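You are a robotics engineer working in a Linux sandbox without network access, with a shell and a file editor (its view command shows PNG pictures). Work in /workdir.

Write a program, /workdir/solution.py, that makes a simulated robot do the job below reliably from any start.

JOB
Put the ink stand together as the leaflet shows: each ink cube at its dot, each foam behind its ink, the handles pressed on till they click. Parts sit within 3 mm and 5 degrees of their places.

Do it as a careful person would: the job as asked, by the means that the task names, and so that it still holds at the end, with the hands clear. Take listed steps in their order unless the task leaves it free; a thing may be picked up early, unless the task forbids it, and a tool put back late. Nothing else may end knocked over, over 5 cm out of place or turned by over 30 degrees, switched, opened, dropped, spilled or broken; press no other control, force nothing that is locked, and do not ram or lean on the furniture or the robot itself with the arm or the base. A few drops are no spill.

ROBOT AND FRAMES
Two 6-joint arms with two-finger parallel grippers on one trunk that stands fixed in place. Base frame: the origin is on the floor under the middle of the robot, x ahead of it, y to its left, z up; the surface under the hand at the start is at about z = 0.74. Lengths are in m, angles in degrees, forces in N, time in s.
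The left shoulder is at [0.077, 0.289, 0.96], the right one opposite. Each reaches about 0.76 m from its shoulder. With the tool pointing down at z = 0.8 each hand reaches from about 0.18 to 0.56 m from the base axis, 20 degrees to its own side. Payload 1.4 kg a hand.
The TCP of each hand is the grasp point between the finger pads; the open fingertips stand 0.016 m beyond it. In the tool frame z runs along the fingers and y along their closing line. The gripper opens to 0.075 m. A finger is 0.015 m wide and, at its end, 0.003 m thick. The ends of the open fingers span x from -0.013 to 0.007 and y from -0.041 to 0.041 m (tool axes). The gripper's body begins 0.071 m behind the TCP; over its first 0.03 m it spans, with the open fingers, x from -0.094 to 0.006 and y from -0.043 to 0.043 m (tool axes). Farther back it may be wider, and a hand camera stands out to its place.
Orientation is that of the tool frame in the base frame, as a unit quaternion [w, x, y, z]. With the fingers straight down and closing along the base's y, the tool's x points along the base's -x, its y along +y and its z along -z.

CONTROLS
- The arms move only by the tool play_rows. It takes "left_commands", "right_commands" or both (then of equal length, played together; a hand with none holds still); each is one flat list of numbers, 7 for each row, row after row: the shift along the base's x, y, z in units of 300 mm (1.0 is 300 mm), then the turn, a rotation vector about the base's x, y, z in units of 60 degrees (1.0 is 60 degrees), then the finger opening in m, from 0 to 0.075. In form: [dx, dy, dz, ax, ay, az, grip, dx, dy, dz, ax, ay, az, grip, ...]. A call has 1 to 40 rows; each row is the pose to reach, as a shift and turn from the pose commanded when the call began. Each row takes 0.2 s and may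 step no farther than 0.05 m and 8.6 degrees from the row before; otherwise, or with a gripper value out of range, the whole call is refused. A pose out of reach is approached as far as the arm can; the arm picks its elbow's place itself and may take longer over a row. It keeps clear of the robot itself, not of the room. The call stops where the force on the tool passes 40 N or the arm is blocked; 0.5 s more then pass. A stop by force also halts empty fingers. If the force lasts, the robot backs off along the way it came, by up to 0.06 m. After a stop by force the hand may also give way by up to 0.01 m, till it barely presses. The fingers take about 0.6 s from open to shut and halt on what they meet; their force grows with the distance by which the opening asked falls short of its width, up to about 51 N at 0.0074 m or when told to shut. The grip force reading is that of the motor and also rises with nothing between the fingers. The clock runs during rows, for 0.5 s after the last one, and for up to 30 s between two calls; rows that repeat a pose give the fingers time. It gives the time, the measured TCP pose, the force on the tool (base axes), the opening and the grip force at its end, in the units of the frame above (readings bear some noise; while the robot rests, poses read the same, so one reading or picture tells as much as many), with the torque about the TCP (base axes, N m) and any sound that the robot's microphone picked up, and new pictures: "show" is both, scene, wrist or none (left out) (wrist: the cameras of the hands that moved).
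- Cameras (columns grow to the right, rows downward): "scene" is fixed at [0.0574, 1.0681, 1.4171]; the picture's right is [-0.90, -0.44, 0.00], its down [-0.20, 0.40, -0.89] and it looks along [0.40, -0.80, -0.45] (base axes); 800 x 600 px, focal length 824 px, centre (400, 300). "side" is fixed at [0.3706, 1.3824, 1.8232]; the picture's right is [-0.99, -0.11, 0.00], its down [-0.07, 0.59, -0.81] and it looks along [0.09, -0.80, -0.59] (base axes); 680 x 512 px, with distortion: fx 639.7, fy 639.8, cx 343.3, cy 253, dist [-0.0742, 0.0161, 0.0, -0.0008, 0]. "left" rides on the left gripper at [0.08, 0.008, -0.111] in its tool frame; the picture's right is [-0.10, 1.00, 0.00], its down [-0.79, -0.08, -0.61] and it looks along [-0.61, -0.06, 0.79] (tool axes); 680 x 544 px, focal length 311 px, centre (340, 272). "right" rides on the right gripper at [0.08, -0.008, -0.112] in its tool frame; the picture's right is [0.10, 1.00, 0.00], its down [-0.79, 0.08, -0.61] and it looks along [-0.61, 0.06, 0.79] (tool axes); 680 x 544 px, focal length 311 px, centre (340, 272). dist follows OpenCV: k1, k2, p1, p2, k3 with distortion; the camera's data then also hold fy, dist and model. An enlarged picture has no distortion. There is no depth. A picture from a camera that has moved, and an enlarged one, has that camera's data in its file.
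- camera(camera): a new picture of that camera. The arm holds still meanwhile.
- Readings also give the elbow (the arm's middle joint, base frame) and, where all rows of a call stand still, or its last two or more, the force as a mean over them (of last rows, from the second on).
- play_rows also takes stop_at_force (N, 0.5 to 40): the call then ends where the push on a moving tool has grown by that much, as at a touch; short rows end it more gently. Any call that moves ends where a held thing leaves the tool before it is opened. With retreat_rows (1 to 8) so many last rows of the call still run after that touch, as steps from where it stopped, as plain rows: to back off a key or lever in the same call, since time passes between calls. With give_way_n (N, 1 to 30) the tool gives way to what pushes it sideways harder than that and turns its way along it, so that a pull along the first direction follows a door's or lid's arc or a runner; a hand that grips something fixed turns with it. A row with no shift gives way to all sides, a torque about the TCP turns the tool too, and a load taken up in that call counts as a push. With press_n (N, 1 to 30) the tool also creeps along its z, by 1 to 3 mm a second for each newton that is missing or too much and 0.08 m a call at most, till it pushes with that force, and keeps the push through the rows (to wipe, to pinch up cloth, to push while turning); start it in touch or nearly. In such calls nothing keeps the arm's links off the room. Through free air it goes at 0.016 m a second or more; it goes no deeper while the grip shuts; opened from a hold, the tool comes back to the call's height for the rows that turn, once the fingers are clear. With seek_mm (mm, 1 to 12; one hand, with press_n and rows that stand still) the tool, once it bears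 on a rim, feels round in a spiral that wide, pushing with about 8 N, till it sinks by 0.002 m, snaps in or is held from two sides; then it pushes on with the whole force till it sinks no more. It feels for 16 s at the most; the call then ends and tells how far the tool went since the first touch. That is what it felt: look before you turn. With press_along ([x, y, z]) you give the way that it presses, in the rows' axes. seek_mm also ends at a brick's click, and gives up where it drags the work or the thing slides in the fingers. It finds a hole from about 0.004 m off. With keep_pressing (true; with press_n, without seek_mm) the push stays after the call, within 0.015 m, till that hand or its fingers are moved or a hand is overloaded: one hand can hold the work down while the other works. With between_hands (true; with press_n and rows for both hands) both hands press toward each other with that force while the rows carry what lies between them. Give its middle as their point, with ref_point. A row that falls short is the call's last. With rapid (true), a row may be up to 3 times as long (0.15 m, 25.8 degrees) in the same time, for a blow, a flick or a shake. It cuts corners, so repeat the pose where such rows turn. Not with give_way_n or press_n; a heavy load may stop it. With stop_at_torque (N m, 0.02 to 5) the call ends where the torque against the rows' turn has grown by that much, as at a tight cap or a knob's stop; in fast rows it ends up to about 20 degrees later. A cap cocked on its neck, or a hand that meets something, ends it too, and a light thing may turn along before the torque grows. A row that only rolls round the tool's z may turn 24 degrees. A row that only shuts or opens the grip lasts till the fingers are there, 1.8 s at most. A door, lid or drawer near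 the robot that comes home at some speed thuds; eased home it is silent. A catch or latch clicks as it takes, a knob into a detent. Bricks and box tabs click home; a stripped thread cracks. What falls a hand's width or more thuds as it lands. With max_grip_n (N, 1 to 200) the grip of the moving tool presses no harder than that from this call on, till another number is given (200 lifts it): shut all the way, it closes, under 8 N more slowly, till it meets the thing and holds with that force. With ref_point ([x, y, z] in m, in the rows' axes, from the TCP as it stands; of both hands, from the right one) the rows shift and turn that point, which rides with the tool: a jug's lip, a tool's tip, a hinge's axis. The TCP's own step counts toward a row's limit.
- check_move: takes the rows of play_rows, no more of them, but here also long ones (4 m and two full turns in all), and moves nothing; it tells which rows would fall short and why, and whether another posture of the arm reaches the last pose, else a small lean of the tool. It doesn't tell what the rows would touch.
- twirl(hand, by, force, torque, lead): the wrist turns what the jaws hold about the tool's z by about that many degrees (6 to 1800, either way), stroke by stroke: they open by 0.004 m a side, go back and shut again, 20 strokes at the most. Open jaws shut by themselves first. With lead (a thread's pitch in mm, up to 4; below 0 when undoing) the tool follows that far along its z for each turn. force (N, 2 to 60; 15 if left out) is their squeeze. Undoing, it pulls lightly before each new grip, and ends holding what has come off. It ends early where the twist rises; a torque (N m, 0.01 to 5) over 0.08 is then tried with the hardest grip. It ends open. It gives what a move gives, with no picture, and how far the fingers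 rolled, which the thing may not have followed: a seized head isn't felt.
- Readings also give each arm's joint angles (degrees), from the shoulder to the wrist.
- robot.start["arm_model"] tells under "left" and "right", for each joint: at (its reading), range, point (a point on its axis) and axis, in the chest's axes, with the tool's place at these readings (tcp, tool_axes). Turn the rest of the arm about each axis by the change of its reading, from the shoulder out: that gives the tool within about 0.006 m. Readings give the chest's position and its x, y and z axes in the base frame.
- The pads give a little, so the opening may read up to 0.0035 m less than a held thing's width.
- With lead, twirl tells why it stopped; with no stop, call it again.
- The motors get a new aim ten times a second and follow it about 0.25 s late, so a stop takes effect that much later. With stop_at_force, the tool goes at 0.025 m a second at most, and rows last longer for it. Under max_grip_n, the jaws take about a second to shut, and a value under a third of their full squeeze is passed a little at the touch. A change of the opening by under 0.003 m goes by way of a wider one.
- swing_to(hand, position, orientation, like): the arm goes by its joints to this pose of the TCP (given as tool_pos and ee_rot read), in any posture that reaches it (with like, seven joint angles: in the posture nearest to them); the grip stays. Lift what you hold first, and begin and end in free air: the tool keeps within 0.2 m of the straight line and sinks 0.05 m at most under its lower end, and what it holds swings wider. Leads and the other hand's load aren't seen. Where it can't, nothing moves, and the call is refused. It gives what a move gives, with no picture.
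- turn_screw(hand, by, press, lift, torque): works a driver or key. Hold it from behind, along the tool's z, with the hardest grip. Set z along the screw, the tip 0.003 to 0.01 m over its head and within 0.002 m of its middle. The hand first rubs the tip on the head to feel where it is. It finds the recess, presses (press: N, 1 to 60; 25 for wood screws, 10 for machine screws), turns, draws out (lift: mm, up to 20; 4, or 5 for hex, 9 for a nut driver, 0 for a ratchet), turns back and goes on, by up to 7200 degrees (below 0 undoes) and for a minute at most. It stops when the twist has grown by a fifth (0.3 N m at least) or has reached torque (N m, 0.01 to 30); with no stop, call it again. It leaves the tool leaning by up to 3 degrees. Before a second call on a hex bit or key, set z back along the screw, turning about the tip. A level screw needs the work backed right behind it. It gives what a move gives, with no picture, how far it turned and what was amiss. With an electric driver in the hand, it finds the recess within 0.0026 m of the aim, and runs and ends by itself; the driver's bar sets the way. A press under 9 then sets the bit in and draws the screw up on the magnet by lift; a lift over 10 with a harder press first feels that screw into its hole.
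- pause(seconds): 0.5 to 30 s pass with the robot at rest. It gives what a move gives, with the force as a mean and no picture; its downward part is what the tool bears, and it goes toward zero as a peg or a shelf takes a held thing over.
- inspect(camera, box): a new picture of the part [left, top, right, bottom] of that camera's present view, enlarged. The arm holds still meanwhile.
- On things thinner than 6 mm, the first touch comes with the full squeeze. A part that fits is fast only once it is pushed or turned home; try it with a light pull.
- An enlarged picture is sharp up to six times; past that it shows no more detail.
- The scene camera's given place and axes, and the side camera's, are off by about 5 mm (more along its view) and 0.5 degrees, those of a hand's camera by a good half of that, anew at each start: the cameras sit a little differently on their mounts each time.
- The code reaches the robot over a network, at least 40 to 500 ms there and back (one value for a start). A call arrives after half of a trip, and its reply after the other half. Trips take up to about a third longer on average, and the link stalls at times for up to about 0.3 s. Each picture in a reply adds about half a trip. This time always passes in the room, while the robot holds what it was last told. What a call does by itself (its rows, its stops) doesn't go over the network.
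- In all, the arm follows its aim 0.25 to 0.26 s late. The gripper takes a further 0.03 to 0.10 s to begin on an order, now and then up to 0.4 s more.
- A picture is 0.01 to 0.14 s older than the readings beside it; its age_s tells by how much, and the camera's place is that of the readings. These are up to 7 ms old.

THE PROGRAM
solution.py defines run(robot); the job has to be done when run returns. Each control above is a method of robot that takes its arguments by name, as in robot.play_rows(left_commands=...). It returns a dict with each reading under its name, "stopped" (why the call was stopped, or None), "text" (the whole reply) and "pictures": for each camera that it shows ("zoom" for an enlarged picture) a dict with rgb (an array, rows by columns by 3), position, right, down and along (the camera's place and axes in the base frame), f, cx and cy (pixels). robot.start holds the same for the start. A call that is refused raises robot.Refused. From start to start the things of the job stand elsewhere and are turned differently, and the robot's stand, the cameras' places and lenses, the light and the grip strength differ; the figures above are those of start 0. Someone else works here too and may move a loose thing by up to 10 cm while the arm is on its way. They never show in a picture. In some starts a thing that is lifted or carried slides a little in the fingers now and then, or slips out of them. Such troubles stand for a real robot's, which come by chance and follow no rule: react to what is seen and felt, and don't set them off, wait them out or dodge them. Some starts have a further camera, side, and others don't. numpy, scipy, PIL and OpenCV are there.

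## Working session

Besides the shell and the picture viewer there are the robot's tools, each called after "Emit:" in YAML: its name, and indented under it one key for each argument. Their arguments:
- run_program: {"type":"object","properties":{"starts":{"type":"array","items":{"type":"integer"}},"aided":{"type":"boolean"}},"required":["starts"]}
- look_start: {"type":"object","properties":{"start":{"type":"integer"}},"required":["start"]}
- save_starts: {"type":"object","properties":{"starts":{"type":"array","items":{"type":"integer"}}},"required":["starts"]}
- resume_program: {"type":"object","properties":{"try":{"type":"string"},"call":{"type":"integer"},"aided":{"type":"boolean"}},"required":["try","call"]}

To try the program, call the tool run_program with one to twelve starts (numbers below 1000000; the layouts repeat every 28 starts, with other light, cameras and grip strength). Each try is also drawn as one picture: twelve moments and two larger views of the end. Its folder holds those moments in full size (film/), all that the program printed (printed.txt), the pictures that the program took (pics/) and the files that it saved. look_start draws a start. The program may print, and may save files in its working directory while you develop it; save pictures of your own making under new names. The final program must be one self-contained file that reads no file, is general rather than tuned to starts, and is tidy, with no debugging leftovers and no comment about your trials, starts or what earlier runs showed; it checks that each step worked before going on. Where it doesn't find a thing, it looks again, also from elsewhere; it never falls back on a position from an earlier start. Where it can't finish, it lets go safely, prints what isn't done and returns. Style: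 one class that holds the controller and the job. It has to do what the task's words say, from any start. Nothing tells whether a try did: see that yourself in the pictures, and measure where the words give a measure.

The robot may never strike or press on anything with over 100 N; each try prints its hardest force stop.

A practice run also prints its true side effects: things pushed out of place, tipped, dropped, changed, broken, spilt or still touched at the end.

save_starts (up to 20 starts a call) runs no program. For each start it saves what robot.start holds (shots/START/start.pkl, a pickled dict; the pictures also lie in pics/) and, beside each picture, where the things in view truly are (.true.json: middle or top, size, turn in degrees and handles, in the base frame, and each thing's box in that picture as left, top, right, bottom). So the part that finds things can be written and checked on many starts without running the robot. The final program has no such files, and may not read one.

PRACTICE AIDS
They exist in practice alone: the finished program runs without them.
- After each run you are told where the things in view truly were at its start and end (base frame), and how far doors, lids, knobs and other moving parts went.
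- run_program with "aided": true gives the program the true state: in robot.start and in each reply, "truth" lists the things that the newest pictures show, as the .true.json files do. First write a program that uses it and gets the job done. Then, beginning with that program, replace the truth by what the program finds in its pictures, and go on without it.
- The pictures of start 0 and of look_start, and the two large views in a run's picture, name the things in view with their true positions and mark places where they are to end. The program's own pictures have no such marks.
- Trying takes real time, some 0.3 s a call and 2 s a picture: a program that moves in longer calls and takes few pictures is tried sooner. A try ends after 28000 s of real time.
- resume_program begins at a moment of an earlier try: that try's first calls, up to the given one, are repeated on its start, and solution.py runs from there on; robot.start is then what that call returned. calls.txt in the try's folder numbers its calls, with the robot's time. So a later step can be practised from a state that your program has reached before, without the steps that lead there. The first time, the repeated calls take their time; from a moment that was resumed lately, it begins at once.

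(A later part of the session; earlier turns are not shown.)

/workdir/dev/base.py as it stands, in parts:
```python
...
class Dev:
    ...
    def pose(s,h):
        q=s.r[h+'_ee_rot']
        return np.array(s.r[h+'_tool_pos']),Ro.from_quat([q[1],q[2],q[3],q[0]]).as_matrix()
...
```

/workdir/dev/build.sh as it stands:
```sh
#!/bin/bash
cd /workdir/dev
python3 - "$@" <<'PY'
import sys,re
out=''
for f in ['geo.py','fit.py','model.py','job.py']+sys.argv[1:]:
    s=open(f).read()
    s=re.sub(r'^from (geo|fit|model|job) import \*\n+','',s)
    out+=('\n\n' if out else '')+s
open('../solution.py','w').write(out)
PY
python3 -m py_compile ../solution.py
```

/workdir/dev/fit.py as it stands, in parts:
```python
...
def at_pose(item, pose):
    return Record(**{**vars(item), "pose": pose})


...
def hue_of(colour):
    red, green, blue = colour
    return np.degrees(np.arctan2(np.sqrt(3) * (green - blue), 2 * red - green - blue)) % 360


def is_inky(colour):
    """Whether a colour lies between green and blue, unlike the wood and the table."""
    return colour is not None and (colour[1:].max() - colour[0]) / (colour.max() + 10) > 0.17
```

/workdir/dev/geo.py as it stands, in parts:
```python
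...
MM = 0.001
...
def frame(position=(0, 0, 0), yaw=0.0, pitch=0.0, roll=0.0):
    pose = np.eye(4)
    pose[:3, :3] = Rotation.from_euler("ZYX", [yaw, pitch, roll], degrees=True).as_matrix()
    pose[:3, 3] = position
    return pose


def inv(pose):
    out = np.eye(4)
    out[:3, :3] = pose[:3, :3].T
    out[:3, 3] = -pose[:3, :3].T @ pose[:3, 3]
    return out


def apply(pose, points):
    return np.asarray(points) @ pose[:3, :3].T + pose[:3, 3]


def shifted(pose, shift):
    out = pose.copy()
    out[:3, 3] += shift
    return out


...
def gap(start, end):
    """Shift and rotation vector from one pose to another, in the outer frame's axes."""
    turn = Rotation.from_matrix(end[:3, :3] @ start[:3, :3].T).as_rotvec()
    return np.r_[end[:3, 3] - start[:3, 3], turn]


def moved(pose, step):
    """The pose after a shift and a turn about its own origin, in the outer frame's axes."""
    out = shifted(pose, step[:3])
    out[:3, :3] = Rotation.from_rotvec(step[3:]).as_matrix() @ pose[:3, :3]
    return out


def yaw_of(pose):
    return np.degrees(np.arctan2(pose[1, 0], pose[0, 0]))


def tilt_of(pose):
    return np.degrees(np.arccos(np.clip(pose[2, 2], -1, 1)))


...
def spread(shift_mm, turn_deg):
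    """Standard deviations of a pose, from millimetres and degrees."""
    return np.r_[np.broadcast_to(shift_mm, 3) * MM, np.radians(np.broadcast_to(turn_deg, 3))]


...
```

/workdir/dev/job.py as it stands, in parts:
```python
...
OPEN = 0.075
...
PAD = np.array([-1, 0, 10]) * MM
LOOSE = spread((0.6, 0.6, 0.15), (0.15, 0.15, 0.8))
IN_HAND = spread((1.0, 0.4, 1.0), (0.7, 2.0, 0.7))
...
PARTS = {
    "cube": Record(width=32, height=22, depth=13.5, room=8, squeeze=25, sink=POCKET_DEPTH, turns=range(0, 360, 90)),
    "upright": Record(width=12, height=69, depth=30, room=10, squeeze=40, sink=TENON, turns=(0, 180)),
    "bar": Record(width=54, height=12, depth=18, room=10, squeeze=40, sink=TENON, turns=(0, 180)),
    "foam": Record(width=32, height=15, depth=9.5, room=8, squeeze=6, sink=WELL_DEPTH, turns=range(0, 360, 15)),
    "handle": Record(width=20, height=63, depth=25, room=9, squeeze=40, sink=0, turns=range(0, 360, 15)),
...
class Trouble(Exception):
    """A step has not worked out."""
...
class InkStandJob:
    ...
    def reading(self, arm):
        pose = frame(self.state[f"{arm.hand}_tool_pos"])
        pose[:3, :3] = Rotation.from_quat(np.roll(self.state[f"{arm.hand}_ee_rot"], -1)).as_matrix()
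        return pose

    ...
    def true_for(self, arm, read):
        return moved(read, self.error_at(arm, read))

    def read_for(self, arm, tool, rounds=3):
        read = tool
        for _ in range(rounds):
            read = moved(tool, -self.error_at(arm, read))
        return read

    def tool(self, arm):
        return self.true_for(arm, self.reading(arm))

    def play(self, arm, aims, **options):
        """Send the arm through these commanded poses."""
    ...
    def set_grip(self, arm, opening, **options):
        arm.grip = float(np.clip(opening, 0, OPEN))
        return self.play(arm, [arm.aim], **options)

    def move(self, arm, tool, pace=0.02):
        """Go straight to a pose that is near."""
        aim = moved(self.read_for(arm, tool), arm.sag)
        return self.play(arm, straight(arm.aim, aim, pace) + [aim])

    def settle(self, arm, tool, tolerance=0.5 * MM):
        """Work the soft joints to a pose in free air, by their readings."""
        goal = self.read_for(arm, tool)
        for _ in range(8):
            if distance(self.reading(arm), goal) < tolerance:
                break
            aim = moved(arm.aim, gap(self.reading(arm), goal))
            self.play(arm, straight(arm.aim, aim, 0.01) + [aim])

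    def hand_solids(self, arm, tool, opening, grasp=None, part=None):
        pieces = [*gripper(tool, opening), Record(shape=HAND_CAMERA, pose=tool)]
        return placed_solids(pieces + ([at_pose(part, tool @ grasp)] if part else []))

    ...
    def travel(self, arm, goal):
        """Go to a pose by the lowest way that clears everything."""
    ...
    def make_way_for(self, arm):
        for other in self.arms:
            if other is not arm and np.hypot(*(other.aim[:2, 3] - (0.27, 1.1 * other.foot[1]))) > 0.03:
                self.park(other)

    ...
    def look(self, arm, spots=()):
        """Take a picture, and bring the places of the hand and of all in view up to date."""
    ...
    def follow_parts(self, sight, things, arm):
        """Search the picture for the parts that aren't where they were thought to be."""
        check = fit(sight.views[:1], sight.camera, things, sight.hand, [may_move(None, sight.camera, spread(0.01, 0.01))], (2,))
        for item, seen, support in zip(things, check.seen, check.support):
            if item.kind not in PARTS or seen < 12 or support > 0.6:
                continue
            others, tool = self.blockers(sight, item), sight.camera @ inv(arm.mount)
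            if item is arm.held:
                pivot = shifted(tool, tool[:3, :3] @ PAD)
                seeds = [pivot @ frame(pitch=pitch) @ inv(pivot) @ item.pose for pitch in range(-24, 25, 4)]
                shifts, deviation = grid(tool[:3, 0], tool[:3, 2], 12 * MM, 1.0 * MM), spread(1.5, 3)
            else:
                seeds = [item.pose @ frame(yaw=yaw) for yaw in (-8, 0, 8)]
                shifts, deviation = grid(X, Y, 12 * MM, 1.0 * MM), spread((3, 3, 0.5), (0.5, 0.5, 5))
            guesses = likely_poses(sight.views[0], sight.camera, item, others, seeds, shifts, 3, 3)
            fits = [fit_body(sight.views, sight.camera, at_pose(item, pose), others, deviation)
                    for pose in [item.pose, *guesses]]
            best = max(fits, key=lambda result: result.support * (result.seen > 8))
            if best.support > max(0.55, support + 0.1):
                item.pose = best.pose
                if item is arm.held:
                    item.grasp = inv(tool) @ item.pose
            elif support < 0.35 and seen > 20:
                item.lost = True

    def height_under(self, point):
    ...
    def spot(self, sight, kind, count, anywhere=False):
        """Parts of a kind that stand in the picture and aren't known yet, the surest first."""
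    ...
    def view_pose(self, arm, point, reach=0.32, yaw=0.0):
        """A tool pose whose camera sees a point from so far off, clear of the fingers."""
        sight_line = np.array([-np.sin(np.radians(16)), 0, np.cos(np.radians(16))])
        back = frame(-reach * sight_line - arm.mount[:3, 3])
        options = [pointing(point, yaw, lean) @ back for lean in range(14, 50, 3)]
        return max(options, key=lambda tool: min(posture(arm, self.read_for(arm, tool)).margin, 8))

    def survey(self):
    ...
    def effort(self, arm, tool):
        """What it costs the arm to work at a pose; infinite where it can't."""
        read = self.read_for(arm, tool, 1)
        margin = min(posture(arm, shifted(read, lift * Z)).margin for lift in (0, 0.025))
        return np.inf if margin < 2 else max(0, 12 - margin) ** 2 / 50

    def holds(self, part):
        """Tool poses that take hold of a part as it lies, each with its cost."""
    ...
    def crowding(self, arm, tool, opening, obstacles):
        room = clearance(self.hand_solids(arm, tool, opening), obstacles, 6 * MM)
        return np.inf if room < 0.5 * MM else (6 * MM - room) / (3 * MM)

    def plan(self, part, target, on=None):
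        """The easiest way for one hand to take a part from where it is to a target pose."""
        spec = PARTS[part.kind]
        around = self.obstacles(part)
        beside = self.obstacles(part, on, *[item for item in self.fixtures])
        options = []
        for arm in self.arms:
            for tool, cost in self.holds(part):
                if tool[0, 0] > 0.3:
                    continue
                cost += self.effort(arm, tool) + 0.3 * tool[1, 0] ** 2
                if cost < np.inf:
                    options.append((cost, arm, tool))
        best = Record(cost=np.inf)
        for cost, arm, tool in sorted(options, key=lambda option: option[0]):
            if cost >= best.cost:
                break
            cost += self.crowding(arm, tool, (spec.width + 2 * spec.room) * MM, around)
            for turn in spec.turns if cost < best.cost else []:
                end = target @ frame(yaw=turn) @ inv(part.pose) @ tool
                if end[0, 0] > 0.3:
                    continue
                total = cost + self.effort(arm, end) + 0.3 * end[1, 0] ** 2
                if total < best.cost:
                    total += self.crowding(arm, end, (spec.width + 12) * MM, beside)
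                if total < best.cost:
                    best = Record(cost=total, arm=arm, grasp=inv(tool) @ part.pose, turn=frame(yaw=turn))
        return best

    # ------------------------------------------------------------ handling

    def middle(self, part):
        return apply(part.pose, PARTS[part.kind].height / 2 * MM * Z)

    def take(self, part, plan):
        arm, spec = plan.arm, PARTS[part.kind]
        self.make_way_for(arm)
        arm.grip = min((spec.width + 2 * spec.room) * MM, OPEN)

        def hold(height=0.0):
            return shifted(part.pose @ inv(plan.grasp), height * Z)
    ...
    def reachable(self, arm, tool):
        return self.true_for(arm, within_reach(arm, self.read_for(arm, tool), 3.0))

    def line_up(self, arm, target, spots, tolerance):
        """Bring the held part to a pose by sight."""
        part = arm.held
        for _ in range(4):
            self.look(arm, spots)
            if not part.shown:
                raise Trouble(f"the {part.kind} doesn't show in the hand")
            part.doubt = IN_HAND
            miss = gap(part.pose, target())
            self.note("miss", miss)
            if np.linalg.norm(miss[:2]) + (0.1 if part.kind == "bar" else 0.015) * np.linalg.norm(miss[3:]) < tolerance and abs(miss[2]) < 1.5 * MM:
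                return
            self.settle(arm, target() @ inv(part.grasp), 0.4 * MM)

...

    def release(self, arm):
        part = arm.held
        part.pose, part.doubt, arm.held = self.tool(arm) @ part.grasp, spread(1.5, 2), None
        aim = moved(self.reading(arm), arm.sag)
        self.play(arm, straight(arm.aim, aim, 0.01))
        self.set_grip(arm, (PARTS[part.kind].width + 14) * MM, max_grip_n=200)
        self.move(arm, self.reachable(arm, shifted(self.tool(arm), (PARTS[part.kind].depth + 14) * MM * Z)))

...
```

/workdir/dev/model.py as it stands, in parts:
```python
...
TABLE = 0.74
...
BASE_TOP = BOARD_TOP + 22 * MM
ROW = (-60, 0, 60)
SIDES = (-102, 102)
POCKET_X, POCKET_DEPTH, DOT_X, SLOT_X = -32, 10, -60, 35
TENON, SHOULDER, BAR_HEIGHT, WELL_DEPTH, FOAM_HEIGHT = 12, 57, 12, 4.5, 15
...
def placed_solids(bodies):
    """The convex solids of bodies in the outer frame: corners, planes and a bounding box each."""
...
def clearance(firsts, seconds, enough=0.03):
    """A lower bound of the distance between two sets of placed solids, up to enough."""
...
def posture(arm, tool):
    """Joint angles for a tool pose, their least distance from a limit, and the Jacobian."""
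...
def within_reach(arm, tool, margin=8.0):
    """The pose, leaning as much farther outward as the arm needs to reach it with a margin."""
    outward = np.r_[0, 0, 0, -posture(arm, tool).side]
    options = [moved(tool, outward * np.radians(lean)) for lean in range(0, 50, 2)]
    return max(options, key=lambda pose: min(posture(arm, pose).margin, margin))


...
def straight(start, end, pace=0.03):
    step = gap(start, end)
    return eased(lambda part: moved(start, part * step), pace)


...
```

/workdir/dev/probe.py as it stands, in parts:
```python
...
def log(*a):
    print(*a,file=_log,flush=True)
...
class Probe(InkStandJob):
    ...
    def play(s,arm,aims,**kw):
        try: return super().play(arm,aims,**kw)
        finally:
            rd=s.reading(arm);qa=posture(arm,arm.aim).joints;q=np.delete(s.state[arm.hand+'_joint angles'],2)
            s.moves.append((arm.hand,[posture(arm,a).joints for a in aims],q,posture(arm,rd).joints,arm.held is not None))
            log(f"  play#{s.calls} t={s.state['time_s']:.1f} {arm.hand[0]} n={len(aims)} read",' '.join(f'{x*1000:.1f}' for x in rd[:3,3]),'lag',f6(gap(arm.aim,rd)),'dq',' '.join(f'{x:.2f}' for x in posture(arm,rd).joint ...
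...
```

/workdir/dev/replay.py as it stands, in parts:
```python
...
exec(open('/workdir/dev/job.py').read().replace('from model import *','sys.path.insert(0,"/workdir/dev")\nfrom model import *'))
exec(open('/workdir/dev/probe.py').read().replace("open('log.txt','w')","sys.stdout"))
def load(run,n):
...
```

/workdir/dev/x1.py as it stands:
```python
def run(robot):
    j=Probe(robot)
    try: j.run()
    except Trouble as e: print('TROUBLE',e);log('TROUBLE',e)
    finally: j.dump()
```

```bash
cd /workdir; grep -E "RES|TEXT|ERR|PLAN" runs/012_start11/log.txt | cut -c1-250
```

```text
PLAN left cost 0.04 lean 5 roll -0 turn 0 (3.0 0.0 55.5 | 180.0 -5.0 -180.0)
RES push [0. 0. 0.] land [-0.8 0.3 9.4 | 0.0 0.0 0.0] after [-0.3 -0.3 0.4 | -0.1 -0.3 -0.1] seen [-0.2 0.5 -0.5 | 0.2 0.0 0.3] [7.6, -1.4, 3.1] 49.3
RES push [1.5 0.  0. ] land [0.2 -0.4 12.0 | -0.1 0.1 0.1] after [-0.2 -0.4 -0.2 | 0.0 0.1 0.1] seen [0.5 0.1 -0.6 | 0.2 0.3 0.4] [1.0, 0.1, 2.0] 57.0
RES push [0.  1.5 0. ] land [1.4 1.9 13.0 | -0.3 -0.2 -0.3] after [4.2 0.7 9.7 | -0.6 -1.3 -0.3] seen [2.3 1.3 11.4 | 0.4 0.2 -1.4] [1.5, -0.4, 3.9] 64.6
RES push [-1.5  0.   0. ] land [0.1 -0.2 15.7 | -0.0 -1.0 0.3] after [-0.3 -0.1 1.1 | 0.1 -0.8 0.1] seen [-0.5 0.6 1.2 | 0.2 0.0 0.4] [0.3, 0.5, 0.6] 73.0
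RES push [ 0.  -1.5  0. ] land [-0.7 -1.1 11.6 | 0.0 -0.3 0.1] after [-0.1 -0.6 0.4 | 0.0 -0.3 0.1] seen [-0.0 -0.2 1.0 | 0.3 -0.2 0.5] [2.8, -0.8, 2.5] 80.7
RES push [1.5 1.5 0. ] land [2.8 1.1 12.6 | -0.0 -0.1 0.2] after [3.0 1.0 11.5 | -0.3 -0.3 0.1] seen [2.6 0.9 11.9 | -0.2 -0.0 0.0] [6.6, -2.3, 8.2] 88.7
RES push [-2. -2.  0.] land [-1.3 -2.2 11.8 | -0.1 -0.0 0.2] after [0.0 -0.9 1.4 | 0.1 -0.6 0.2] seen [-0.4 -0.1 1.2 | 0.5 0.6 0.2] [0.1, 0.3, -0.1] 97.0
RES spiral [0. 0. 0.] land [-0.4 0.3 13.5 | -0.1 -0.4 -0.2] after [1.0 0.3 10.8 | -0.5 -0.8 -0.1] seen [1.6 0.0 10.3 | 0.0 -0.3 1.1] [-2.5, 1.5, -0.1] 111.9
RES spiral [1.5 0.  0. ] land [0.9 0.9 8.7 | 0.1 0.2 -0.3] after [0.7 0.2 2.6 | 0.1 0.0 -0.2] seen [0.8 0.4 2.6 | 0.0 0.0 -0.1] [-2.6, 1.2, -0.9] 127.6
RES spiral [0.  1.5 0. ] land [0.8 0.6 11.7 | -0.1 -0.4 0.0] after [2.5 0.3 10.3 | -0.6 -0.8 0.1] seen [2.5 0.6 10.6 | 0.3 -0.7 0.5] [-2.0, 0.8, 0.0] 142.3
RES spiral [-1.5  0.   0. ] land [-2.1 -0.5 10.9 | -0.0 -0.2 -0.3] after [0.4 -0.9 7.1 | -0.2 -0.6 -0.2] seen [0.9 0.2 7.4 | 0.1 -0.5 0.1] [-3.7, 0.1, 0.2] 157.9
RES spiral [ 0.  -1.5  0. ] land [-0.4 -1.5 10.1 | -0.2 0.1 -0.0] after [0.0 -0.7 4.6 | 0.0 -0.0 0.1] seen [0.5 0.2 4.8 | 0.3 -0.2 0.4] [-9.2, 3.2, -0.8] 173.4
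RES spiral [1.5 1.5 0. ] land [3.2 1.6 12.2 | -0.2 -0.2 -0.1] after [5.8 0.4 10.1 | -0.6 -0.6 -0.3] seen [-0.5 0.0 21.0 | -0.4 -2.5 -1.3] [-3.6, 1.0, 0.1] 188.5
RES spiral [-2. -2.  0.] land [3.4 -1.3 14.2 | -0.0 -1.0 0.0] after [3.8 -1.1 13.7 | -0.1 -1.3 -0.1] seen [4.1 -1.2 14.3 | -0.3 -1.0 0.5] [-2.6, 0.5, 3.7] 204.7
   TEXT 156 the left tool went since the first touch: [0.0006, -0.0002, -0.0003]
RES seek [0. 0. 0.] land [-0.1 0.4 13.6 | 0.5 -0.4 -0.1] after [-0.5 -0.7 2.3 | 0.6 -0.5 -0.1] seen [-0.4 -0.1 3.4 | 0.1 -0.5 0.8] [2.2, 0.2, 7.0] 229.6
   TEXT 164 the left tool went since the first touch: [0.0016, 0.0001, 0.0004]
RES seek [1.5 0.  0. ] land [-1.1 0.1 4.8 | 0.3 0.6 -0.2] after [0.4 -0.7 4.2 | -0.3 1.8 0.1] seen [-0.6 -0.2 3.8 | -0.1 2.2 0.3] [1.8, 1.0, 8.3] 252.8
   TEXT 172 the left tool went since the first touch: [0.0007, -0.0003, 0.0001]
RES seek [0.  1.5 0. ] land [-0.2 -0.0 4.3 | -0.1 0.1 0.0] after [0.5 0.1 2.7 | -0.1 0.3 0.6] seen [-0.2 -0.2 2.7 | -0.0 0.7 0.8] [-0.4, 0.9, 7.9] 275.8
   TEXT 180 the left tool went since the first touch: [0.0004, -0.0004, -0.0001]
RES seek [-1.5  0.   0. ] land [-0.7 0.2 3.6 | 0.1 -0.2 -0.4] after [0.0 -0.9 2.0 | 0.3 -0.3 0.3] seen [-0.0 -0.1 2.0 | 0.4 0.0 0.4] [0.8, 1.0, 7.6] 299.0
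   TEXT 188 the left tool went since the first touch: [0.0005, -0.0003, 0.0001]
RES seek [ 0.  -1.5  0. ] land [-0.6 -0.1 3.2 | 0.4 0.2 -0.4] after [-0.0 -1.0 1.8 | 0.0 0.5 0.2] seen [-0.0 -0.2 2.0 | 0.4 0.9 0.3] [0.0, 1.0, 7.4] 322.0
   TEXT 196 the left tool went since the first touch: [0.0001, -0.0008, -0.0002]
RES seek [1.5 1.5 0. ] land [-0.4 0.6 3.0 | 0.3 0.6 -0.4] after [0.3 -0.7 1.5 | 0.7 0.0 0.1] seen [0.1 -0.1 1.7 | 0.8 0.6 0.3] [-2.2, 2.3, 7.4] 345.3
   TEXT 204 the left tool went since the first touch: [0.0, -0.0004, -0.0002]
RES seek [-2. -2.  0.] land [-0.3 -0.3 2.4 | 0.4 -0.3 0.2] after [1.0 -0.5 0.6 | 0.6 -1.8 0.1] seen [0.3 -0.0 1.2 | 0.9 -0.2 0.3] [-9.8, 4.4, 7.1] 368.7
```

```bash
cd /workdir/dev; python3 - <<'EOF'
s=open('job.py').read()
a=s.index("    def line_up("); b=s.index("    def release(")
s=s[:a]+'''    def held_pose(self, arm):
        return self.tool(arm) @ arm.held.grasp

    def come_down(self, arm, target, span, tolerance):
        """Lower the held part to a pose again and again, till the soft joints bring it down true."""
        for attempt in range(6):
            aim = moved(self.read_for(arm, target @ inv(arm.held.grasp)), arm.sag)
            above = shifted(aim, 9 * MM * Z)
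            self.play(arm, straight(arm.aim, above, 0.012) + straight(above, aim, 0.005) + [aim])
            miss = gap(self.held_pose(arm), target)
            self.note("miss", miss)
            lag = gap(self.reading(arm), arm.aim)
            arm.sag += (lag - arm.sag) * (0.9 if attempt == 0 else 0.6)
            if np.abs(miss[:2]).max() + span * abs(miss[5]) < tolerance * (1 + 0.15 * attempt) and miss[2] > -3 * MM:
                return

    def put(self, part, plan, on, offset):
        arm, spec = plan.arm, PARTS[part.kind]

        def target(height):
            return shifted(on.pose @ offset @ plan.turn, height * MM * Z)

        rim = target(spec.sink)[:3, 3]
        spots = [(rim + 10 * MM * Z, 48 * MM)]
        if part.kind == "bar":
            spots = [(apply(target(spec.sink), y * MM * Y), 45 * MM) for y in SIDES]
        self.travel(arm, self.reachable(arm, target(spec.sink + 16) @ inv(part.grasp)))
        self.look(arm, spots)
        part.doubt = IN_HAND
        self.move(arm, target(spec.sink + 7) @ inv(part.grasp), 0.01)
        for attempt in range(8):
            self.look(arm, spots)
            if not part.shown:
                raise Trouble(f"the {part.kind} doesn't show in the hand")
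            self.come_down(arm, target(spec.sink + 2.5), 0.1 if part.kind == "bar" else 0.015, 0.6 * MM)
            if self.insert(arm, part, target, spots):
                break
        self.release(arm)
        part.pose = target(0)
        self.look(arm, spots)
        self.note("placed", gap(target(0), part.pose))

    def note(self, *words):
        pass

    def insert(self, arm, part, target, spots):
        spec = PARTS[part.kind]
        if part.kind == "handle":
            for step in range(14):
                aim = shifted(arm.aim, -4 * MM * Z)
                reply = self.play(arm, straight(arm.aim, aim, 0.005) + [aim])
                self.note("left", gap(target(0), self.held_pose(arm)))
                if "click" in reply["text"]:
                    break
            return True
        aim = shifted(arm.aim, -(spec.sink + 4) * MM * Z)
        self.play(arm, straight(arm.aim, aim, 0.005) + [aim])
        left = gap(target(0), self.held_pose(arm))
        self.note("left", left)
        return left[2] < max(0.6 * spec.sink, 2) * MM

'''+s[b:]
open('job.py','w').write(s)
s=open('probe.py').read()
s=s.replace("posture(arm,rd).joints,arm.held is not None))","posture(arm,rd).joints,arm.held is not None,posture(arm,rd).jacobian.T@np.r_[s.state[arm.hand+'_wrist_force'],s.state[arm.hand+'_wrist_torque']]))")
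open('probe.py','w').write(s)
EOF
cat > sh.sh <<'EOF'
#!/bin/bash
# short view of a log: sh.sh run [from-plan] [to-plan]
awk -v a=${2:-0} -v b=${3:-99} '/PLAN/{n++} n>=a&&n<=b' /workdir/runs/$1/log.txt | grep -E "^ \*|PLAN|held|TEXT|TROUBLE|FAILED|LOST" | sed -E 's/^(look[0-9]+).* ([a-z]+[0-9.\/]+!LOST).*/\1 \2/' | cut -c1-140
EOF
chmod +x sh.sh; ./build.sh probe.py x1.py
```

```text
(no output)
```

Emit:
run_program:
  starts: [0]

```text
start 0: the program ran to its end; ended at 115 s after 77 calls; force stops 0; side effects: none; picture: runs/013_start0/film.png
truly, at the start (base frame, m): beech upright middle [0.49, 0.245, 0.785], turned -90.0 degrees; beech upright middle [0.49, 0.325, 0.785], turned -90.0 degrees; well bar middle [0.605, 0.277, 0.765], turned -90.0 degrees; mint green ink cube middle [0.47, -0.198, 0.76], turned -90.0 degrees; mint green blending foam middle [0.535, -0.266, 0.756], turned -90.0 degrees; teal ink cube middle [0.47, -0.266, 0.76], turned -90.0 degrees; teal blending foam middle [0.535, -0.13, 0.756], turned -90.0 degrees; blue ink cube middle [0.488, -0.122, 0.76], turned -89.0 degrees; blue blending foam middle [0.535, -0.198, 0.756], turned -90.0 degrees; beech handle middle [0.6, -0.13, 0.78], turned -90.0 degrees; beech handle middle [0.6, -0.198, 0.78], turned -90.0 degrees; beech handle middle [0.603, -0.253, 0.78], turned 138.0 degrees; ink stand base middle [0.492, 0.045, 0.76], turned -90.0 degrees; ink project board middle [0.565, 0.045, 0.751], turned -90.0 degrees
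truly, at the end (base frame, m): beech upright middle [0.49, 0.245, 0.785], turned -90.0 degrees; beech upright middle [0.49, 0.325, 0.785], turned -90.0 degrees; well bar middle [0.605, 0.277, 0.765], turned -90.0 degrees; mint green ink cube middle [0.445, -0.154, 0.76], turned -84.0 degrees; mint green blending foam middle [0.535, -0.266, 0.756], turned -90.0 degrees; teal ink cube middle [0.461, 0.045, 0.772], turned -89.0 degrees; teal blending foam middle [0.535, -0.13, 0.756], turned -90.0 degrees; blue ink cube middle [0.46, -0.014, 0.772], turned -90.0 degrees; blue blending foam middle [0.535, -0.198, 0.756], turned -90.0 degrees; beech handle middle [0.6, -0.13, 0.78], turned -90.0 degrees; beech handle middle [0.6, -0.198, 0.78], turned -90.0 degrees; beech handle middle [0.603, -0.253, 0.78], turned 138.0 degrees; ink stand base middle [0.492, 0.045, 0.76], turned -90.0 degrees; ink project board middle [0.565, 0.045, 0.751], turned -90.0 degrees; teal tea towel middle [0.507, 0.557, 0.749], its own corners [[0.405, 0.679, 0.741], [0.416, 0.435, 0.741], [0.596, 0.432, 0.742], [0.607, 0.677, 0.741]], 53% lying open
TROUBLE the cube isn't where it was
```

```bash
cd /workdir; dev/sh.sh 013_start0
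```

```text
PLAN right cost 0.16 lean 10 roll -0 turn 0 (1.7 0.0 25.5 | -180.0 -10.0 -180.0)
look3 cub0.03/75!LOST
look4 cub0.01/79!LOST
look5 cub0.04/75!LOST
     held cube [-1.0 0.2 -2.1 | 0.1 0.7 0.5] (484.0 -135.2 772.0 | -0.1 1.2 -0.4)
look6 cub0.00/35!LOST
     held cube [0.0 0.0 0.0 | -0.0 -0.0 -0.0] (459.0 -27.8 788.4 | -0.2 -0.1 -0.0)
look7 cub0.08/27!LOST
     held cube [-0.1 -0.1 0.2 | 0.2 0.2 -0.0] (460.9 -27.3 781.8 | -0.2 -0.3 0.1)
 * miss [-1.3 0.3 -3.4 | -0.1 0.3 0.1]
 * miss [-0.4 1.0 -0.0 | 0.0 0.2 0.0]
 * miss [0.8 -1.0 0.1 | 0.0 0.3 0.0]
 * miss [-0.2 -1.1 -1.1 | -0.2 -0.2 0.1]
 * miss [0.7 -0.3 1.8 | -0.2 -0.4 0.1]
 * left [-0.4 -1.2 2.5 | 0.1 0.5 -0.1]
look8 cub0.04/43!LOST
 * placed [0.2 0.3 -0.1 | -1.0 -0.1 0.3]
PLAN right cost 0.64 lean 20 roll -0 turn 0 (4.7 0.0 25.7 | 180.0 -20.1 -179.9)
look9 cub0.02/88!LOST
look10 cub0.03/67!LOST
look11 cub0.06/83!LOST
     held cube [-0.6 0.2 -2.4 | 0.0 0.4 0.3] (462.0 -281.0 774.1 | -1.0 1.2 -0.2)
     held cube [-0.0 -0.1 0.3 | 0.4 0.1 0.1] (462.3 32.5 792.0 | -0.7 0.0 0.2)
     held cube [-0.0 -0.0 -0.0 | 0.1 -0.1 0.0] (459.9 29.9 777.7 | -0.4 0.0 -0.2)
 * miss [-1.7 0.9 -1.7 | 0.1 0.4 -0.1]
 * miss [-0.3 0.3 0.1 | 0.1 0.1 -0.1]
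 * left [-0.7 0.3 3.2 | -0.4 0.1 0.1]
 * placed [1.0 -0.5 0.2 | -0.3 -0.5 0.5]
PLAN right cost 1.96 lean 35 roll -0 turn 0 (9.2 0.0 24.5 | -180.0 -35.0 -180.0)
look15 cub0.06/158!LOST
TROUBLE the cube isn't where it was
```

```bash
cd /workdir/dev; python3 - <<'EOF'
s=open('job.py').read()
# drop settle
a=s.index("    def settle("); b=s.index("    def hand_solids(")
s=s[:a]+'''    def come_down(self, arm, tool, point, tolerance, tries):
        """Lower the hand to a pose, again and again till the soft joints bring a point down true."""
        for attempt in range(tries):
            aim = moved(self.read_for(arm, tool), arm.sag)
            above = shifted(aim, 9 * MM * Z)
            self.play(arm, straight(arm.aim, above, 0.015) + straight(above, aim, 0.005) + [aim])
            arm.sag += (gap(self.reading(arm), arm.aim) - arm.sag) * (0.8 if attempt == 0 else 0.5)
            miss = apply(tool, point) - apply(self.tool(arm), point)
            self.note("miss", np.r_[miss.ravel()[:3], gap(self.tool(arm), tool)[3:]])
            if np.abs(miss * (1, 1, 0.3)).max() < tolerance * (1 + 0.15 * attempt):
                return

'''+s[b:]
s=s.replace('''            elif support < 0.35 and seen > 20:
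                item.lost = True
''','''            elif support < 0.35 and seen > 20 and not item.lost and item is not arm.held:
                item.lost = True
                self.find_again(sight, item)

    def find_again(self, sight, part):
        """Search a picture for a part that was lost."""
        found = self.spot(sight, part.kind, 3, anywhere=True)
        if is_inky(part.colour):
            found = [item for item in found if abs(hue_of(item.colour) - hue_of(part.colour)) < 22]
        if found:
            part.pose, part.lost = found[0].pose, False
''')
a=s.index("    def plan(self"); 
s=s[:a]+'''    def plan(self, part, target, on=None):
        """The easiest way for one hand to take a part from where it is to a target pose."""
        spec = PARTS[part.kind]
        around, beside = self.obstacles(part), self.obstacles(part, on, *self.fixtures)
        options = [(cost + self.effort(arm, tool), arm, tool) for arm in self.arms for tool, cost in self.holds(part)]
        best = Record(cost=np.inf)
        for cost, arm, tool in sorted(options, key=lambda option: option[0]):
            if cost >= best.cost:
                break
            extra, opening = min((self.crowding(arm, tool, (spec.width + 2 * room) * MM, around) + (spec.room - room) / 4,
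                                  (spec.width + 2 * room) * MM) for room in (spec.room, 4))
            for turn in spec.turns if cost + extra < best.cost else []:
                end = target @ frame(yaw=turn) @ inv(part.pose) @ tool
                total = cost + extra + self.effort(arm, end)
                if total < best.cost:
                    total += self.crowding(arm, end, (spec.width + 12) * MM, beside)
                if total < best.cost:
                    best = Record(cost=total, arm=arm, grasp=inv(tool) @ part.pose, turn=frame(yaw=turn), opening=opening)
        return best

    def stage(self, part):
        """A free place on the table that both hands reach."""
        obstacles = self.obstacles(part, self.board)
        places = [frame((x, y, TABLE), yaw_of(self.board.pose)) for x in (0.35, 0.31) for y in (0, 0.07, -0.07, 0.14, -0.14)]
        place = max(places, key=lambda pose: clearance(placed_solids([at_pose(part, pose)]), obstacles, 0.035))
        return Record(on=self.board, offset=inv(self.board.pose) @ place, sink=0)

    # ------------------------------------------------------------ handling

    def spots_on(self, part):
        return [(apply(part.pose, PARTS[part.kind].height / 2 * MM * Z), 45 * MM)]

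    def reachable(self, arm, tool):
        return self.true_for(arm, within_reach(arm, self.read_for(arm, tool), 3.0))

    def rise(self, arm, height):
        self.move(arm, self.reachable(arm, shifted(self.tool(arm), height * MM * Z)), 0.012)

    def check_hold(self, arm):
        part = arm.held
        if not 0.4 * PARTS[part.kind].width * MM < self.opening(arm) < (PARTS[part.kind].width + 5) * MM:
            raise Trouble(f"the {part.kind} isn't in the hand")

    def take(self, part, plan):
        arm, spec, planned = plan.arm, PARTS[part.kind], part.pose
        self.make_way_for(arm)
        arm.grip = min(plan.opening, OPEN)

        def hold(height=0.0):
            return shifted(part.pose @ inv(plan.grasp), height * MM * Z)

        def look_at_it(*spots):
            self.look(arm, *spots)
            if not part.shown or np.linalg.norm(gap(planned, part.pose)[:3]) > 8 * MM:
                raise Trouble(f"the {part.kind} isn't where it was")

        self.travel(arm, self.reachable(arm, hold(spec.depth + 18)))
        look_at_it(self.spots_on(part))
        self.move(arm, self.reachable(arm, hold(spec.depth + 6)))
        self.move(arm, hold(9))
        look_at_it()
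        self.come_down(arm, hold(), PAD, 1.2 * MM, 3)
        self.set_grip(arm, 0, max_grip_n=spec.squeeze)
        self.play(arm, [arm.aim] * 2)
        part.grasp = inv(self.tool(arm)) @ part.pose
        part.grasp[1, 3] = plan.grasp[1, 3]
        arm.held, part.doubt = part, spread((1.0, 0.7, 1.0), (4 if part.kind == "bar" else 1.5, 2.0, 2.0))
        self.check_hold(arm)
        self.rise(arm, 28)
        arm.sag = gap(self.reading(arm), arm.aim) * (0.7 if part.kind == "bar" else 0.3)
        self.look_at_load(arm, self.spots_on(part))

    def look_at_load(self, arm, spots):
        self.check_hold(arm)
        self.look(arm, spots)
        if not arm.held.shown:
            raise Trouble(f"the {arm.held.kind} doesn't show in the hand")
        arm.held.doubt = IN_HAND

    def put(self, part, plan, seat):
        arm = plan.arm

        def target(height):
            return shifted(seat.on.pose @ seat.offset @ plan.turn, height * MM * Z)

        feet = np.array([y * MM * Y for y in (SIDES if part.kind == "bar" else [0])])
        spots = [(point + 10 * MM * Z, 48 * MM) for point in apply(target(seat.sink), feet)]
        self.travel(arm, self.reachable(arm, target(seat.sink + 16) @ inv(part.grasp)))
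        self.look_at_load(arm, spots)
        self.move(arm, target(seat.sink + 7) @ inv(part.grasp), 0.01)
        for attempt in range(8):
            self.look_at_load(arm, spots)
            self.come_down(arm, target(seat.sink + 2.5) @ inv(part.grasp), apply(part.grasp, feet), 0.6 * MM,
                           1 if seat.on is self.board else 6)
            if self.insert(arm, part, target, seat):
                break
        self.release(arm)
        part.pose = target(0) if seat.sink else part.pose
        self.look(arm, spots)
        self.note("placed", gap(target(0), part.pose))

    def note(self, *words):
        pass

    def insert(self, arm, part, target, seat):
        if seat.on.kind == "foam":
            for step in range(14):
                aim = shifted(arm.aim, -4 * MM * Z)
                reply = self.play(arm, straight(arm.aim, aim, 0.005) + [aim])
                self.note("left", gap(target(0), self.tool(arm) @ part.grasp))
                if "click" in reply["text"]:
                    break
            return True
        aim = shifted(arm.aim, -(seat.sink + 5) * MM * Z)
        self.play(arm, straight(arm.aim, aim, 0.005) + [aim])
        left = gap(target(0), self.tool(arm) @ part.grasp)
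        self.note("left", left)
        return left[2] < max(0.6 * seat.sink, 2) * MM

    def release(self, arm):
        part = arm.held
        part.pose, part.doubt = self.tool(arm) @ part.grasp, spread(1.5, 2)
        arm.held, arm.sag = None, np.zeros(6)
        self.play(arm, straight(arm.aim, self.reading(arm), 0.01))
        self.set_grip(arm, (PARTS[part.kind].width + 14) * MM, max_grip_n=200)
        self.rise(arm, PARTS[part.kind].depth + 14)

    def seated(self, part, seat):
        """Whether a part was last seen in its seat."""
        off = inv(seat.on.pose @ seat.offset) @ part.pose
        period = 360 / len(PARTS[part.kind].turns)
        askew = abs((yaw_of(off) + period / 2) % period - period / 2) * (period >= 90)
        return (not part.lost and np.hypot(*off[:2, 3]) < 2.4 * MM and abs(off[2, 3]) < 2 * MM
                and tilt_of(off) < 4 and askew < 4)

    def search_for(self, part):
        """Look for a lost part where it was last seen, then from elsewhere."""
        middle = self.board.pose[:3, 3]
        places = [part.pose[:3, 3], *(middle + (x, y, 0) for x in (0.02, -0.1, 0.13) for y in (-0.2, 0, 0.2))]
        for place in places:
            arm = min(self.arms, key=lambda a: np.linalg.norm(a.foot - place))
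            self.make_way_for(arm)
            arm.grip = OPEN
            self.travel(arm, self.view_pose(arm, np.r_[place[:2], BASE_TOP], 0.25))
            sight = self.look(arm)
            if part.lost:
                self.find_again(sight, part)
            if not part.lost:
                return
        raise Trouble(f"the {part.kind} wasn't found")

    def install(self, part, on, position):
        seat = Record(on=on, offset=frame(np.array(position) * MM), sink=PARTS[part.kind].sink)
        for _ in range(7):
            try:
                if part.lost:
                    self.search_for(part)
                plan, goal = self.plan(part, on.pose @ seat.offset, on), seat
                if plan.cost > 3.0:
                    stage = self.stage(part)
                    between = self.board.pose @ stage.offset
                    first, second = self.plan(part, between), self.plan(at_pose(part, between), on.pose @ seat.offset, on)
                    if first.cost + second.cost + 2.5 < plan.cost:
                        plan, goal = first, stage
                self.note("plan", plan)
                if plan.cost == np.inf:
                    raise Trouble(f"no hand can take the {part.kind} where it lies")
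                self.take(part, plan)
                self.put(part, plan, goal)
                if part.shown and self.seated(part, seat):
                    part.doubt = LOOSE
                    return
            except Trouble as trouble:
                self.note("TROUBLE", str(trouble))
                if any(arm.held for arm in self.arms):
                    raise
        raise Trouble(f"the {part.kind} didn't go into its place")

    def by_colour(self, kind):
        """The parts of a kind in the order of the dots that they belong to."""
        parts = sorted((part for part in self.parts if part.kind == kind), key=lambda part: hue_of(part.colour))
        return [parts[rank] for rank in np.argsort(np.argsort(self.dots))]

    def run(self):
        self.survey()
        for y, cube in zip(ROW, self.by_colour("cube")):
            self.install(cube, self.base, (POCKET_X, y, -POCKET_DEPTH))
        uprights = sorted((part for part in self.parts if part.kind == "upright"), key=lambda part: part.pose[1, 3])
        for y, upright in zip(SIDES, uprights):
            self.install(upright, self.base, (SLOT_X, y, -TENON))
        bar = next(part for part in self.parts if part.kind == "bar")
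        self.install(bar, self.base, (SLOT_X, 0, SHOULDER - TENON))
        foams = self.by_colour("foam")
        for y, foam in zip(ROW[::-1], foams[::-1]):
            self.install(foam, bar, (0, y * np.sign(bar.pose[0, 0]), BAR_HEIGHT - WELL_DEPTH))
        handles = sorted((part for part in self.parts if part.kind == "handle"), key=lambda part: -part.pose[1, 3])
        for foam, handle in zip(foams[::-1], handles):
            self.install(handle, foam, (0, 0, FOAM_HEIGHT))
'''
s=s.replace('''        read = self.read_for(arm, tool, 1)
        margin = min(posture(arm, shifted(read, lift * Z)).margin for lift in (0, 0.025))
        return np.inf if margin < 2 else max(0, 12 - margin) ** 2 / 50''','''        if posture(arm, tool).margin < -12 or tool[0, 0] > 0.3:
            return np.inf
        read = self.read_for(arm, tool, 1)
        margin = min(posture(arm, shifted(read, lift * Z)).margin for lift in (0, 0.025))
        return np.inf if margin < 2 else max(0, 12 - margin) ** 2 / 50 + 0.3 * tool[1, 0] ** 2''')
open('job.py','w').write(s)
EOF
./build.sh probe.py x1.py; sed -i 's/TROUBLE|FAILED|LOST"/TROUBLE|FAILED|spot"/' sh.sh
```

```text
(no output)
```

Emit:
run_program:
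  starts: [0]

```text
start 0: the program ran to its end; ended at 463 s after 333 calls; force stops 0; side effects: is handle0 is still touched; picture: runs/014_start0/film.png
truly, at the start (base frame, m): beech upright middle [0.49, 0.245, 0.785], turned -90.0 degrees; beech upright middle [0.49, 0.325, 0.785], turned -90.0 degrees; well bar middle [0.605, 0.277, 0.765], turned -90.0 degrees; mint green ink cube middle [0.47, -0.198, 0.76], turned -90.0 degrees; mint green blending foam middle [0.535, -0.266, 0.756], turned -90.0 degrees; teal ink cube middle [0.47, -0.266, 0.76], turned -90.0 degrees; teal blending foam middle [0.535, -0.13, 0.756], turned -90.0 degrees; blue ink cube middle [0.488, -0.122, 0.76], turned -89.0 degrees; blue blending foam middle [0.535, -0.198, 0.756], turned -90.0 degrees; beech handle middle [0.6, -0.13, 0.78], turned -90.0 degrees; beech handle middle [0.6, -0.198, 0.78], turned -90.0 degrees; beech handle middle [0.603, -0.253, 0.78], turned 138.0 degrees; ink stand base middle [0.492, 0.045, 0.76], turned -90.0 degrees; ink project board middle [0.565, 0.045, 0.751], turned -90.0 degrees
truly, at the end (base frame, m): beech upright middle [0.527, -0.057, 0.793], turned -90.0 degrees; beech upright middle [0.527, 0.147, 0.793], turned -90.0 degrees; well bar middle [0.527, 0.045, 0.822], turned -90.0 degrees; mint green ink cube middle [0.461, 0.105, 0.772], turned -90.0 degrees; mint green blending foam middle [0.526, 0.104, 0.83], turned -44.0 degrees; teal ink cube middle [0.46, 0.045, 0.772], turned -90.0 degrees; teal blending foam middle [0.527, 0.046, 0.83], turned -96.0 degrees; blue ink cube middle [0.46, -0.015, 0.772], turned -90.0 degrees; blue blending foam middle [0.529, -0.015, 0.83], turned -82.0 degrees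; beech handle middle [0.527, 0.102, 0.889], turned -67.0 degrees; beech handle middle [0.6, -0.198, 0.78], turned -90.0 degrees; beech handle middle [0.603, -0.253, 0.78], turned 138.0 degrees; ink stand base middle [0.492, 0.045, 0.76], turned -90.0 degrees; ink project board middle [0.565, 0.045, 0.751], turned -90.0 degrees; ink stand leaflet middle [0.855, 0.17, 0.873], turned -90.0 degrees; teal tea towel middle [0.507, 0.557, 0.749], its own corners [[0.405, 0.679, 0.741], [0.416, 0.435, 0.741], [0.596, 0.432, 0.742], [0.607, 0.677, 0.741]], 53% lying open
TROUBLE the handle doesn't show in the hand
```

```bash
cd /workdir; dev/sh.sh 014_start0 3
```

```text
PLAN right cost 1.96 lean 35 roll 0 turn 0 (9.2 -0.0 24.5 | -180.0 -35.1 180.0)
 * miss [-0.5 -0.3 0.3 | 0.1 -0.3 0.0]
     held cube [4.1 -0.1 7.7 | -0.3 25.4 -0.5] (467.0 -212.1 763.8 | -0.1 26.0 -0.1)
     held cube [0.6 1.4 -1.1 | -0.1 0.5 -0.1] (459.8 91.4 792.6 | 0.0 0.6 0.7)
     held cube [-0.4 -0.1 0.5 | 0.4 -0.9 -0.3] (459.9 92.4 778.1 | -0.4 -1.0 -0.3)
 * miss [0.4 0.1 -1.0 | 0.2 0.2 0.0]
 * left [4.1 3.2 9.2 | 0.6 -1.4 -0.5]
     held cube [-1.8 -0.7 5.1 | -0.1 0.8 1.7] (468.1 96.1 769.8 | -1.4 -0.6 2.1)
 * miss [0.4 -0.3 0.8 | -0.1 -0.1 0.4]
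 * left [4.7 3.7 9.6 | 0.9 -1.2 -0.8]
     held cube [-0.2 0.5 0.0 | 0.1 -0.1 -0.5] (464.4 95.6 770.5 | -1.0 -1.2 0.5)
 * miss [-0.9 -0.0 -0.7 | 0.0 0.2 0.1]
 * miss [0.6 -1.1 0.7 | 0.2 0.1 -0.1]
 * miss [0.0 -0.2 0.3 | 0.3 0.1 -0.0]
 * left [4.1 3.1 9.2 | 0.8 -1.1 -0.1]
     held cube [-1.6 -0.8 -12.6 | 0.1 -25.3 -0.6] (452.7 94.5 777.8 | 0.0 -26.4 0.2)
 * miss [0.1 -0.8 -1.0 | -0.1 0.0 -0.1]
 * miss [-0.2 0.2 0.4 | -0.1 0.0 0.0]
 * left [0.2 0.4 2.7 | 0.1 -0.2 -0.0]
 * placed [1.5 -0.1 -0.3 | 0.0 -0.1 0.1]
PLAN left cost 2.09 lean 35 roll 0 turn 0 (26.9 -0.2 49.4 | 180.0 -35.4 179.7)
 * miss [-2.4 0.4 -1.0 | -0.0 0.4 0.2]
 * miss [0.9 -0.2 -0.9 | -0.1 0.0 0.1]
     held upright [-0.9 0.8 -0.3 | -0.8 -0.5 0.3] (484.6 233.2 773.5 | 0.2 1.0 1.2)
     held upright [-2.2 -1.0 -4.3 | 1.3 -0.9 0.1] (527.6 -68.9 790.2 | -1.0 -0.8 -0.6)
     held upright [-0.2 0.1 -0.3 | -0.1 0.0 0.0] (526.7 -68.7 778.9 | -0.4 -0.1 0.1)
 * miss [0.1 0.9 -2.4 | 0.0 0.2 0.2]
 * miss [0.0 0.9 -2.1 | 0.2 0.1 -0.1]
 * miss [-0.3 -0.1 0.8 | -0.1 -0.1 0.0]
 * left [0.5 0.0 6.1 | 0.1 0.1 0.1]
 * placed [-1.9 0.3 1.2 | -0.2 -0.0 -0.3]
PLAN left cost 0.16 lean 10 roll -0 turn 0 (7.0 0.1 55.5 | -180.0 -9.9 -179.8)
 * miss [-1.1 -1.5 -4.3 | 0.1 0.4 -0.3]
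 * miss [-0.9 -0.2 -1.4 | 0.1 0.3 0.1]
     held upright [0.2 -0.2 -0.6 | 0.2 0.1 -0.1] (486.6 311.9 772.2 | -0.4 1.3 -0.2)
     held upright [0.1 0.1 -0.0 | -0.0 0.0 -0.2] (529.5 134.5 790.6 | -0.2 0.1 -0.3)
     held upright [0.0 0.0 -0.5 | 0.1 -0.3 0.0] (525.0 135.4 773.8 | -0.2 0.2 -0.1)
 * miss [-0.1 -1.4 -1.1 | 0.1 0.1 -0.1]
 * miss [-0.9 0.2 -1.1 | 0.1 0.4 -0.0]
 * miss [1.5 -0.3 2.0 | -0.1 -0.1 -0.0]
 * miss [0.6 0.0 -0.3 | -0.1 -0.1 -0.0]
 * left [-0.0 0.2 0.4 | 0.3 0.1 -0.1]
 * placed [-0.4 -0.4 1.8 | -0.1 -0.2 -0.3]
PLAN left cost 4.05 lean 10 roll 9 turn 0 (-19.8 -0.8 18.7 | 88.4 -8.8 -169.8)
 * miss [-1.0 0.2 -2.9 | -0.1 -0.0 -0.1]
     held bar [-0.4 -0.3 -0.7 | 0.3 0.1 -0.1] (598.3 264.4 774.5 | -0.1 1.6 0.1)
     held bar [-0.5 0.0 0.5 | 0.6 -0.4 0.0] (527.5 34.0 846.9 | -0.6 0.6 -0.3)
     held bar [-0.1 -0.0 0.1 | 0.2 -0.1 -0.0] (528.4 33.5 835.0 | -0.2 0.1 0.2)
 * miss [-0.6 -1.0 -0.5 | -0.1 -0.1 -0.0]
 * miss [-1.0 0.8 -2.6 | 0.1 0.0 -0.0]
 * miss [2.4 0.2 3.5 | -0.2 -0.2 -0.0]
 * miss [-1.6 0.4 -5.3 | 0.2 0.3 -0.1]
 * miss [-1.7 1.2 -2.6 | 0.2 0.5 0.0]
 * miss [-0.4 -0.5 -0.0 | 0.1 0.0 -0.0]
 * left [1.0 -0.4 0.0 | -0.2 -0.2 0.1]
 * placed [-0.0 -0.4 0.1 | 0.0 0.4 0.1]
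PLAN right cost 2.94 lean 40 roll -0 turn 45 (8.6 0.0 21.4 | -180.0 -40.0 -180.0)
 * miss [-0.9 0.3 -2.3 | -0.2 0.0 0.2]
     held foam [-1.2 -0.1 1.6 | -0.1 -0.2 0.1] (531.8 -279.8 769.0 | -0.3 0.6 -0.0)
     held foam [-1.2 1.1 2.0 | -0.5 -0.3 0.3] (529.9 89.4 848.6 | 44.6 -0.3 0.3)
     held foam [-0.1 0.0 0.1 | 0.1 -0.1 0.0] (527.9 92.3 836.4 | 44.7 -0.1 -0.1)
 * miss [-2.2 -1.4 -4.2 | -0.2 0.3 -0.0]
 * miss [1.0 0.0 3.5 | 0.0 -0.1 -0.1]
 * miss [0.6 0.6 1.2 | 0.1 -0.1 0.1]
 * left [2.2 1.4 1.6 | 0.7 -0.8 -0.0]
 * placed [-1.1 -0.5 -0.2 | -0.1 -0.0 -0.2]
PLAN right cost 2.35 lean 35 roll -0 turn -15 (7.5 0.0 22.0 | -144.7 -30.1 160.7)
 * miss [0.0 -1.0 -0.6 | -0.3 0.0 0.0]
     held foam [-2.4 0.5 2.9 | 0.4 -0.7 0.1] (534.2 -144.3 768.5 | -8.8 0.0 -0.3)
     held foam [-0.1 0.1 0.2 | -0.0 0.0 0.0] (527.9 30.0 848.1 | -14.1 0.4 0.1)
     held foam [-0.0 -0.1 0.0 | 0.1 -0.0 0.0] (528.1 30.7 838.9 | -15.1 -0.4 0.2)
 * miss [-2.0 -0.6 -4.0 | -0.3 0.4 -0.1]
 * miss [-0.0 0.3 1.0 | -0.1 -0.0 -0.1]
 * left [2.5 1.3 2.4 | 0.6 -0.6 0.0]
 * placed [-0.5 1.0 0.2 | -0.1 0.5 7.9]
PLAN right cost 1.38 lean 25 roll -0 turn 45 (5.0 0.0 22.8 | -180.0 -25.1 -180.0)
 * miss [-0.0 0.8 -1.2 | 0.1 0.4 -0.1]
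     held foam [-3.9 0.4 3.8 | 0.1 -1.4 0.3] (536.4 -211.7 767.7 | -0.5 -0.3 -0.1)
     held foam [-0.6 0.5 0.8 | -0.1 -0.1 0.0] (530.0 -28.3 850.1 | 44.3 -0.7 -0.3)
     held foam [0.1 -0.4 -0.1 | 0.1 -0.1 0.1] (526.9 -28.9 835.0 | 44.7 -0.2 0.3)
 * miss [0.2 1.1 -0.2 | 0.0 -0.0 0.1]
 * miss [-0.6 0.1 -0.7 | -0.1 0.2 0.1]
 * left [1.8 0.6 2.1 | 0.2 -0.6 -0.1]
 * placed [-0.1 0.1 0.1 | -0.0 -0.0 -0.0]
PLAN right cost 3.01 lean 25 roll -0 turn 60 (5.0 0.0 22.8 | 163.5 -24.0 -173.0)
 * TROUBLE the foam isn't where it was
PLAN right cost 2.77 lean 26 roll 3 turn 15 (5.1 -0.3 22.7 | 163.3 -26.0 -175.8)
 * TROUBLE the foam isn't where it was
PLAN right cost 2.66 lean 26 roll 6 turn 15 (5.1 -0.5 22.7 | 163.2 -26.7 -178.0)
 * miss [-1.1 -2.0 -7.8 | -0.1 0.7 0.1]
 * miss [0.1 -0.6 -0.6 | -0.3 0.2 0.0]
     held foam [-5.8 0.9 6.4 | -5.4 -4.0 2.1] (530.1 -26.5 846.5 | 53.4 -0.2 -0.5)
     held foam [0.1 0.1 -0.2 | -0.0 -0.1 0.1] (529.0 -28.9 843.3 | 15.1 -2.1 0.9)
     held foam [-0.1 0.1 0.3 | 0.0 0.1 0.0] (527.0 -29.1 837.1 | 15.1 -0.1 0.1)
 * miss [-1.5 0.5 -3.3 | -0.3 0.3 0.1]
 * miss [0.7 0.6 2.0 | -0.1 -0.1 0.0]
 * miss [0.4 -0.1 -0.1 | -0.2 0.1 -0.1]
 * left [1.6 0.7 2.3 | 0.4 -0.4 -0.1]
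 * placed [0.7 -0.0 0.2 | 0.1 0.5 0.1]
PLAN right cost 3.26 lean 45 roll 0 turn -30 (32.6 -0.1 43.6 | 180.0 -45.0 179.9)
 * miss [-0.8 -0.8 -2.5 | -0.1 0.1 0.0]
     held handle [0.0 -0.0 -0.8 | 0.2 0.1 -0.1] (594.3 -144.9 766.5 | -0.2 1.0 -0.5)
     held handle [0.0 0.0 -0.0 | -0.0 -0.0 0.0] (527.3 88.8 857.3 | 22.7 -0.0 0.2)
 * TROUBLE the handle doesn't show in the hand
TROUBLE the handle doesn't show in the hand
```

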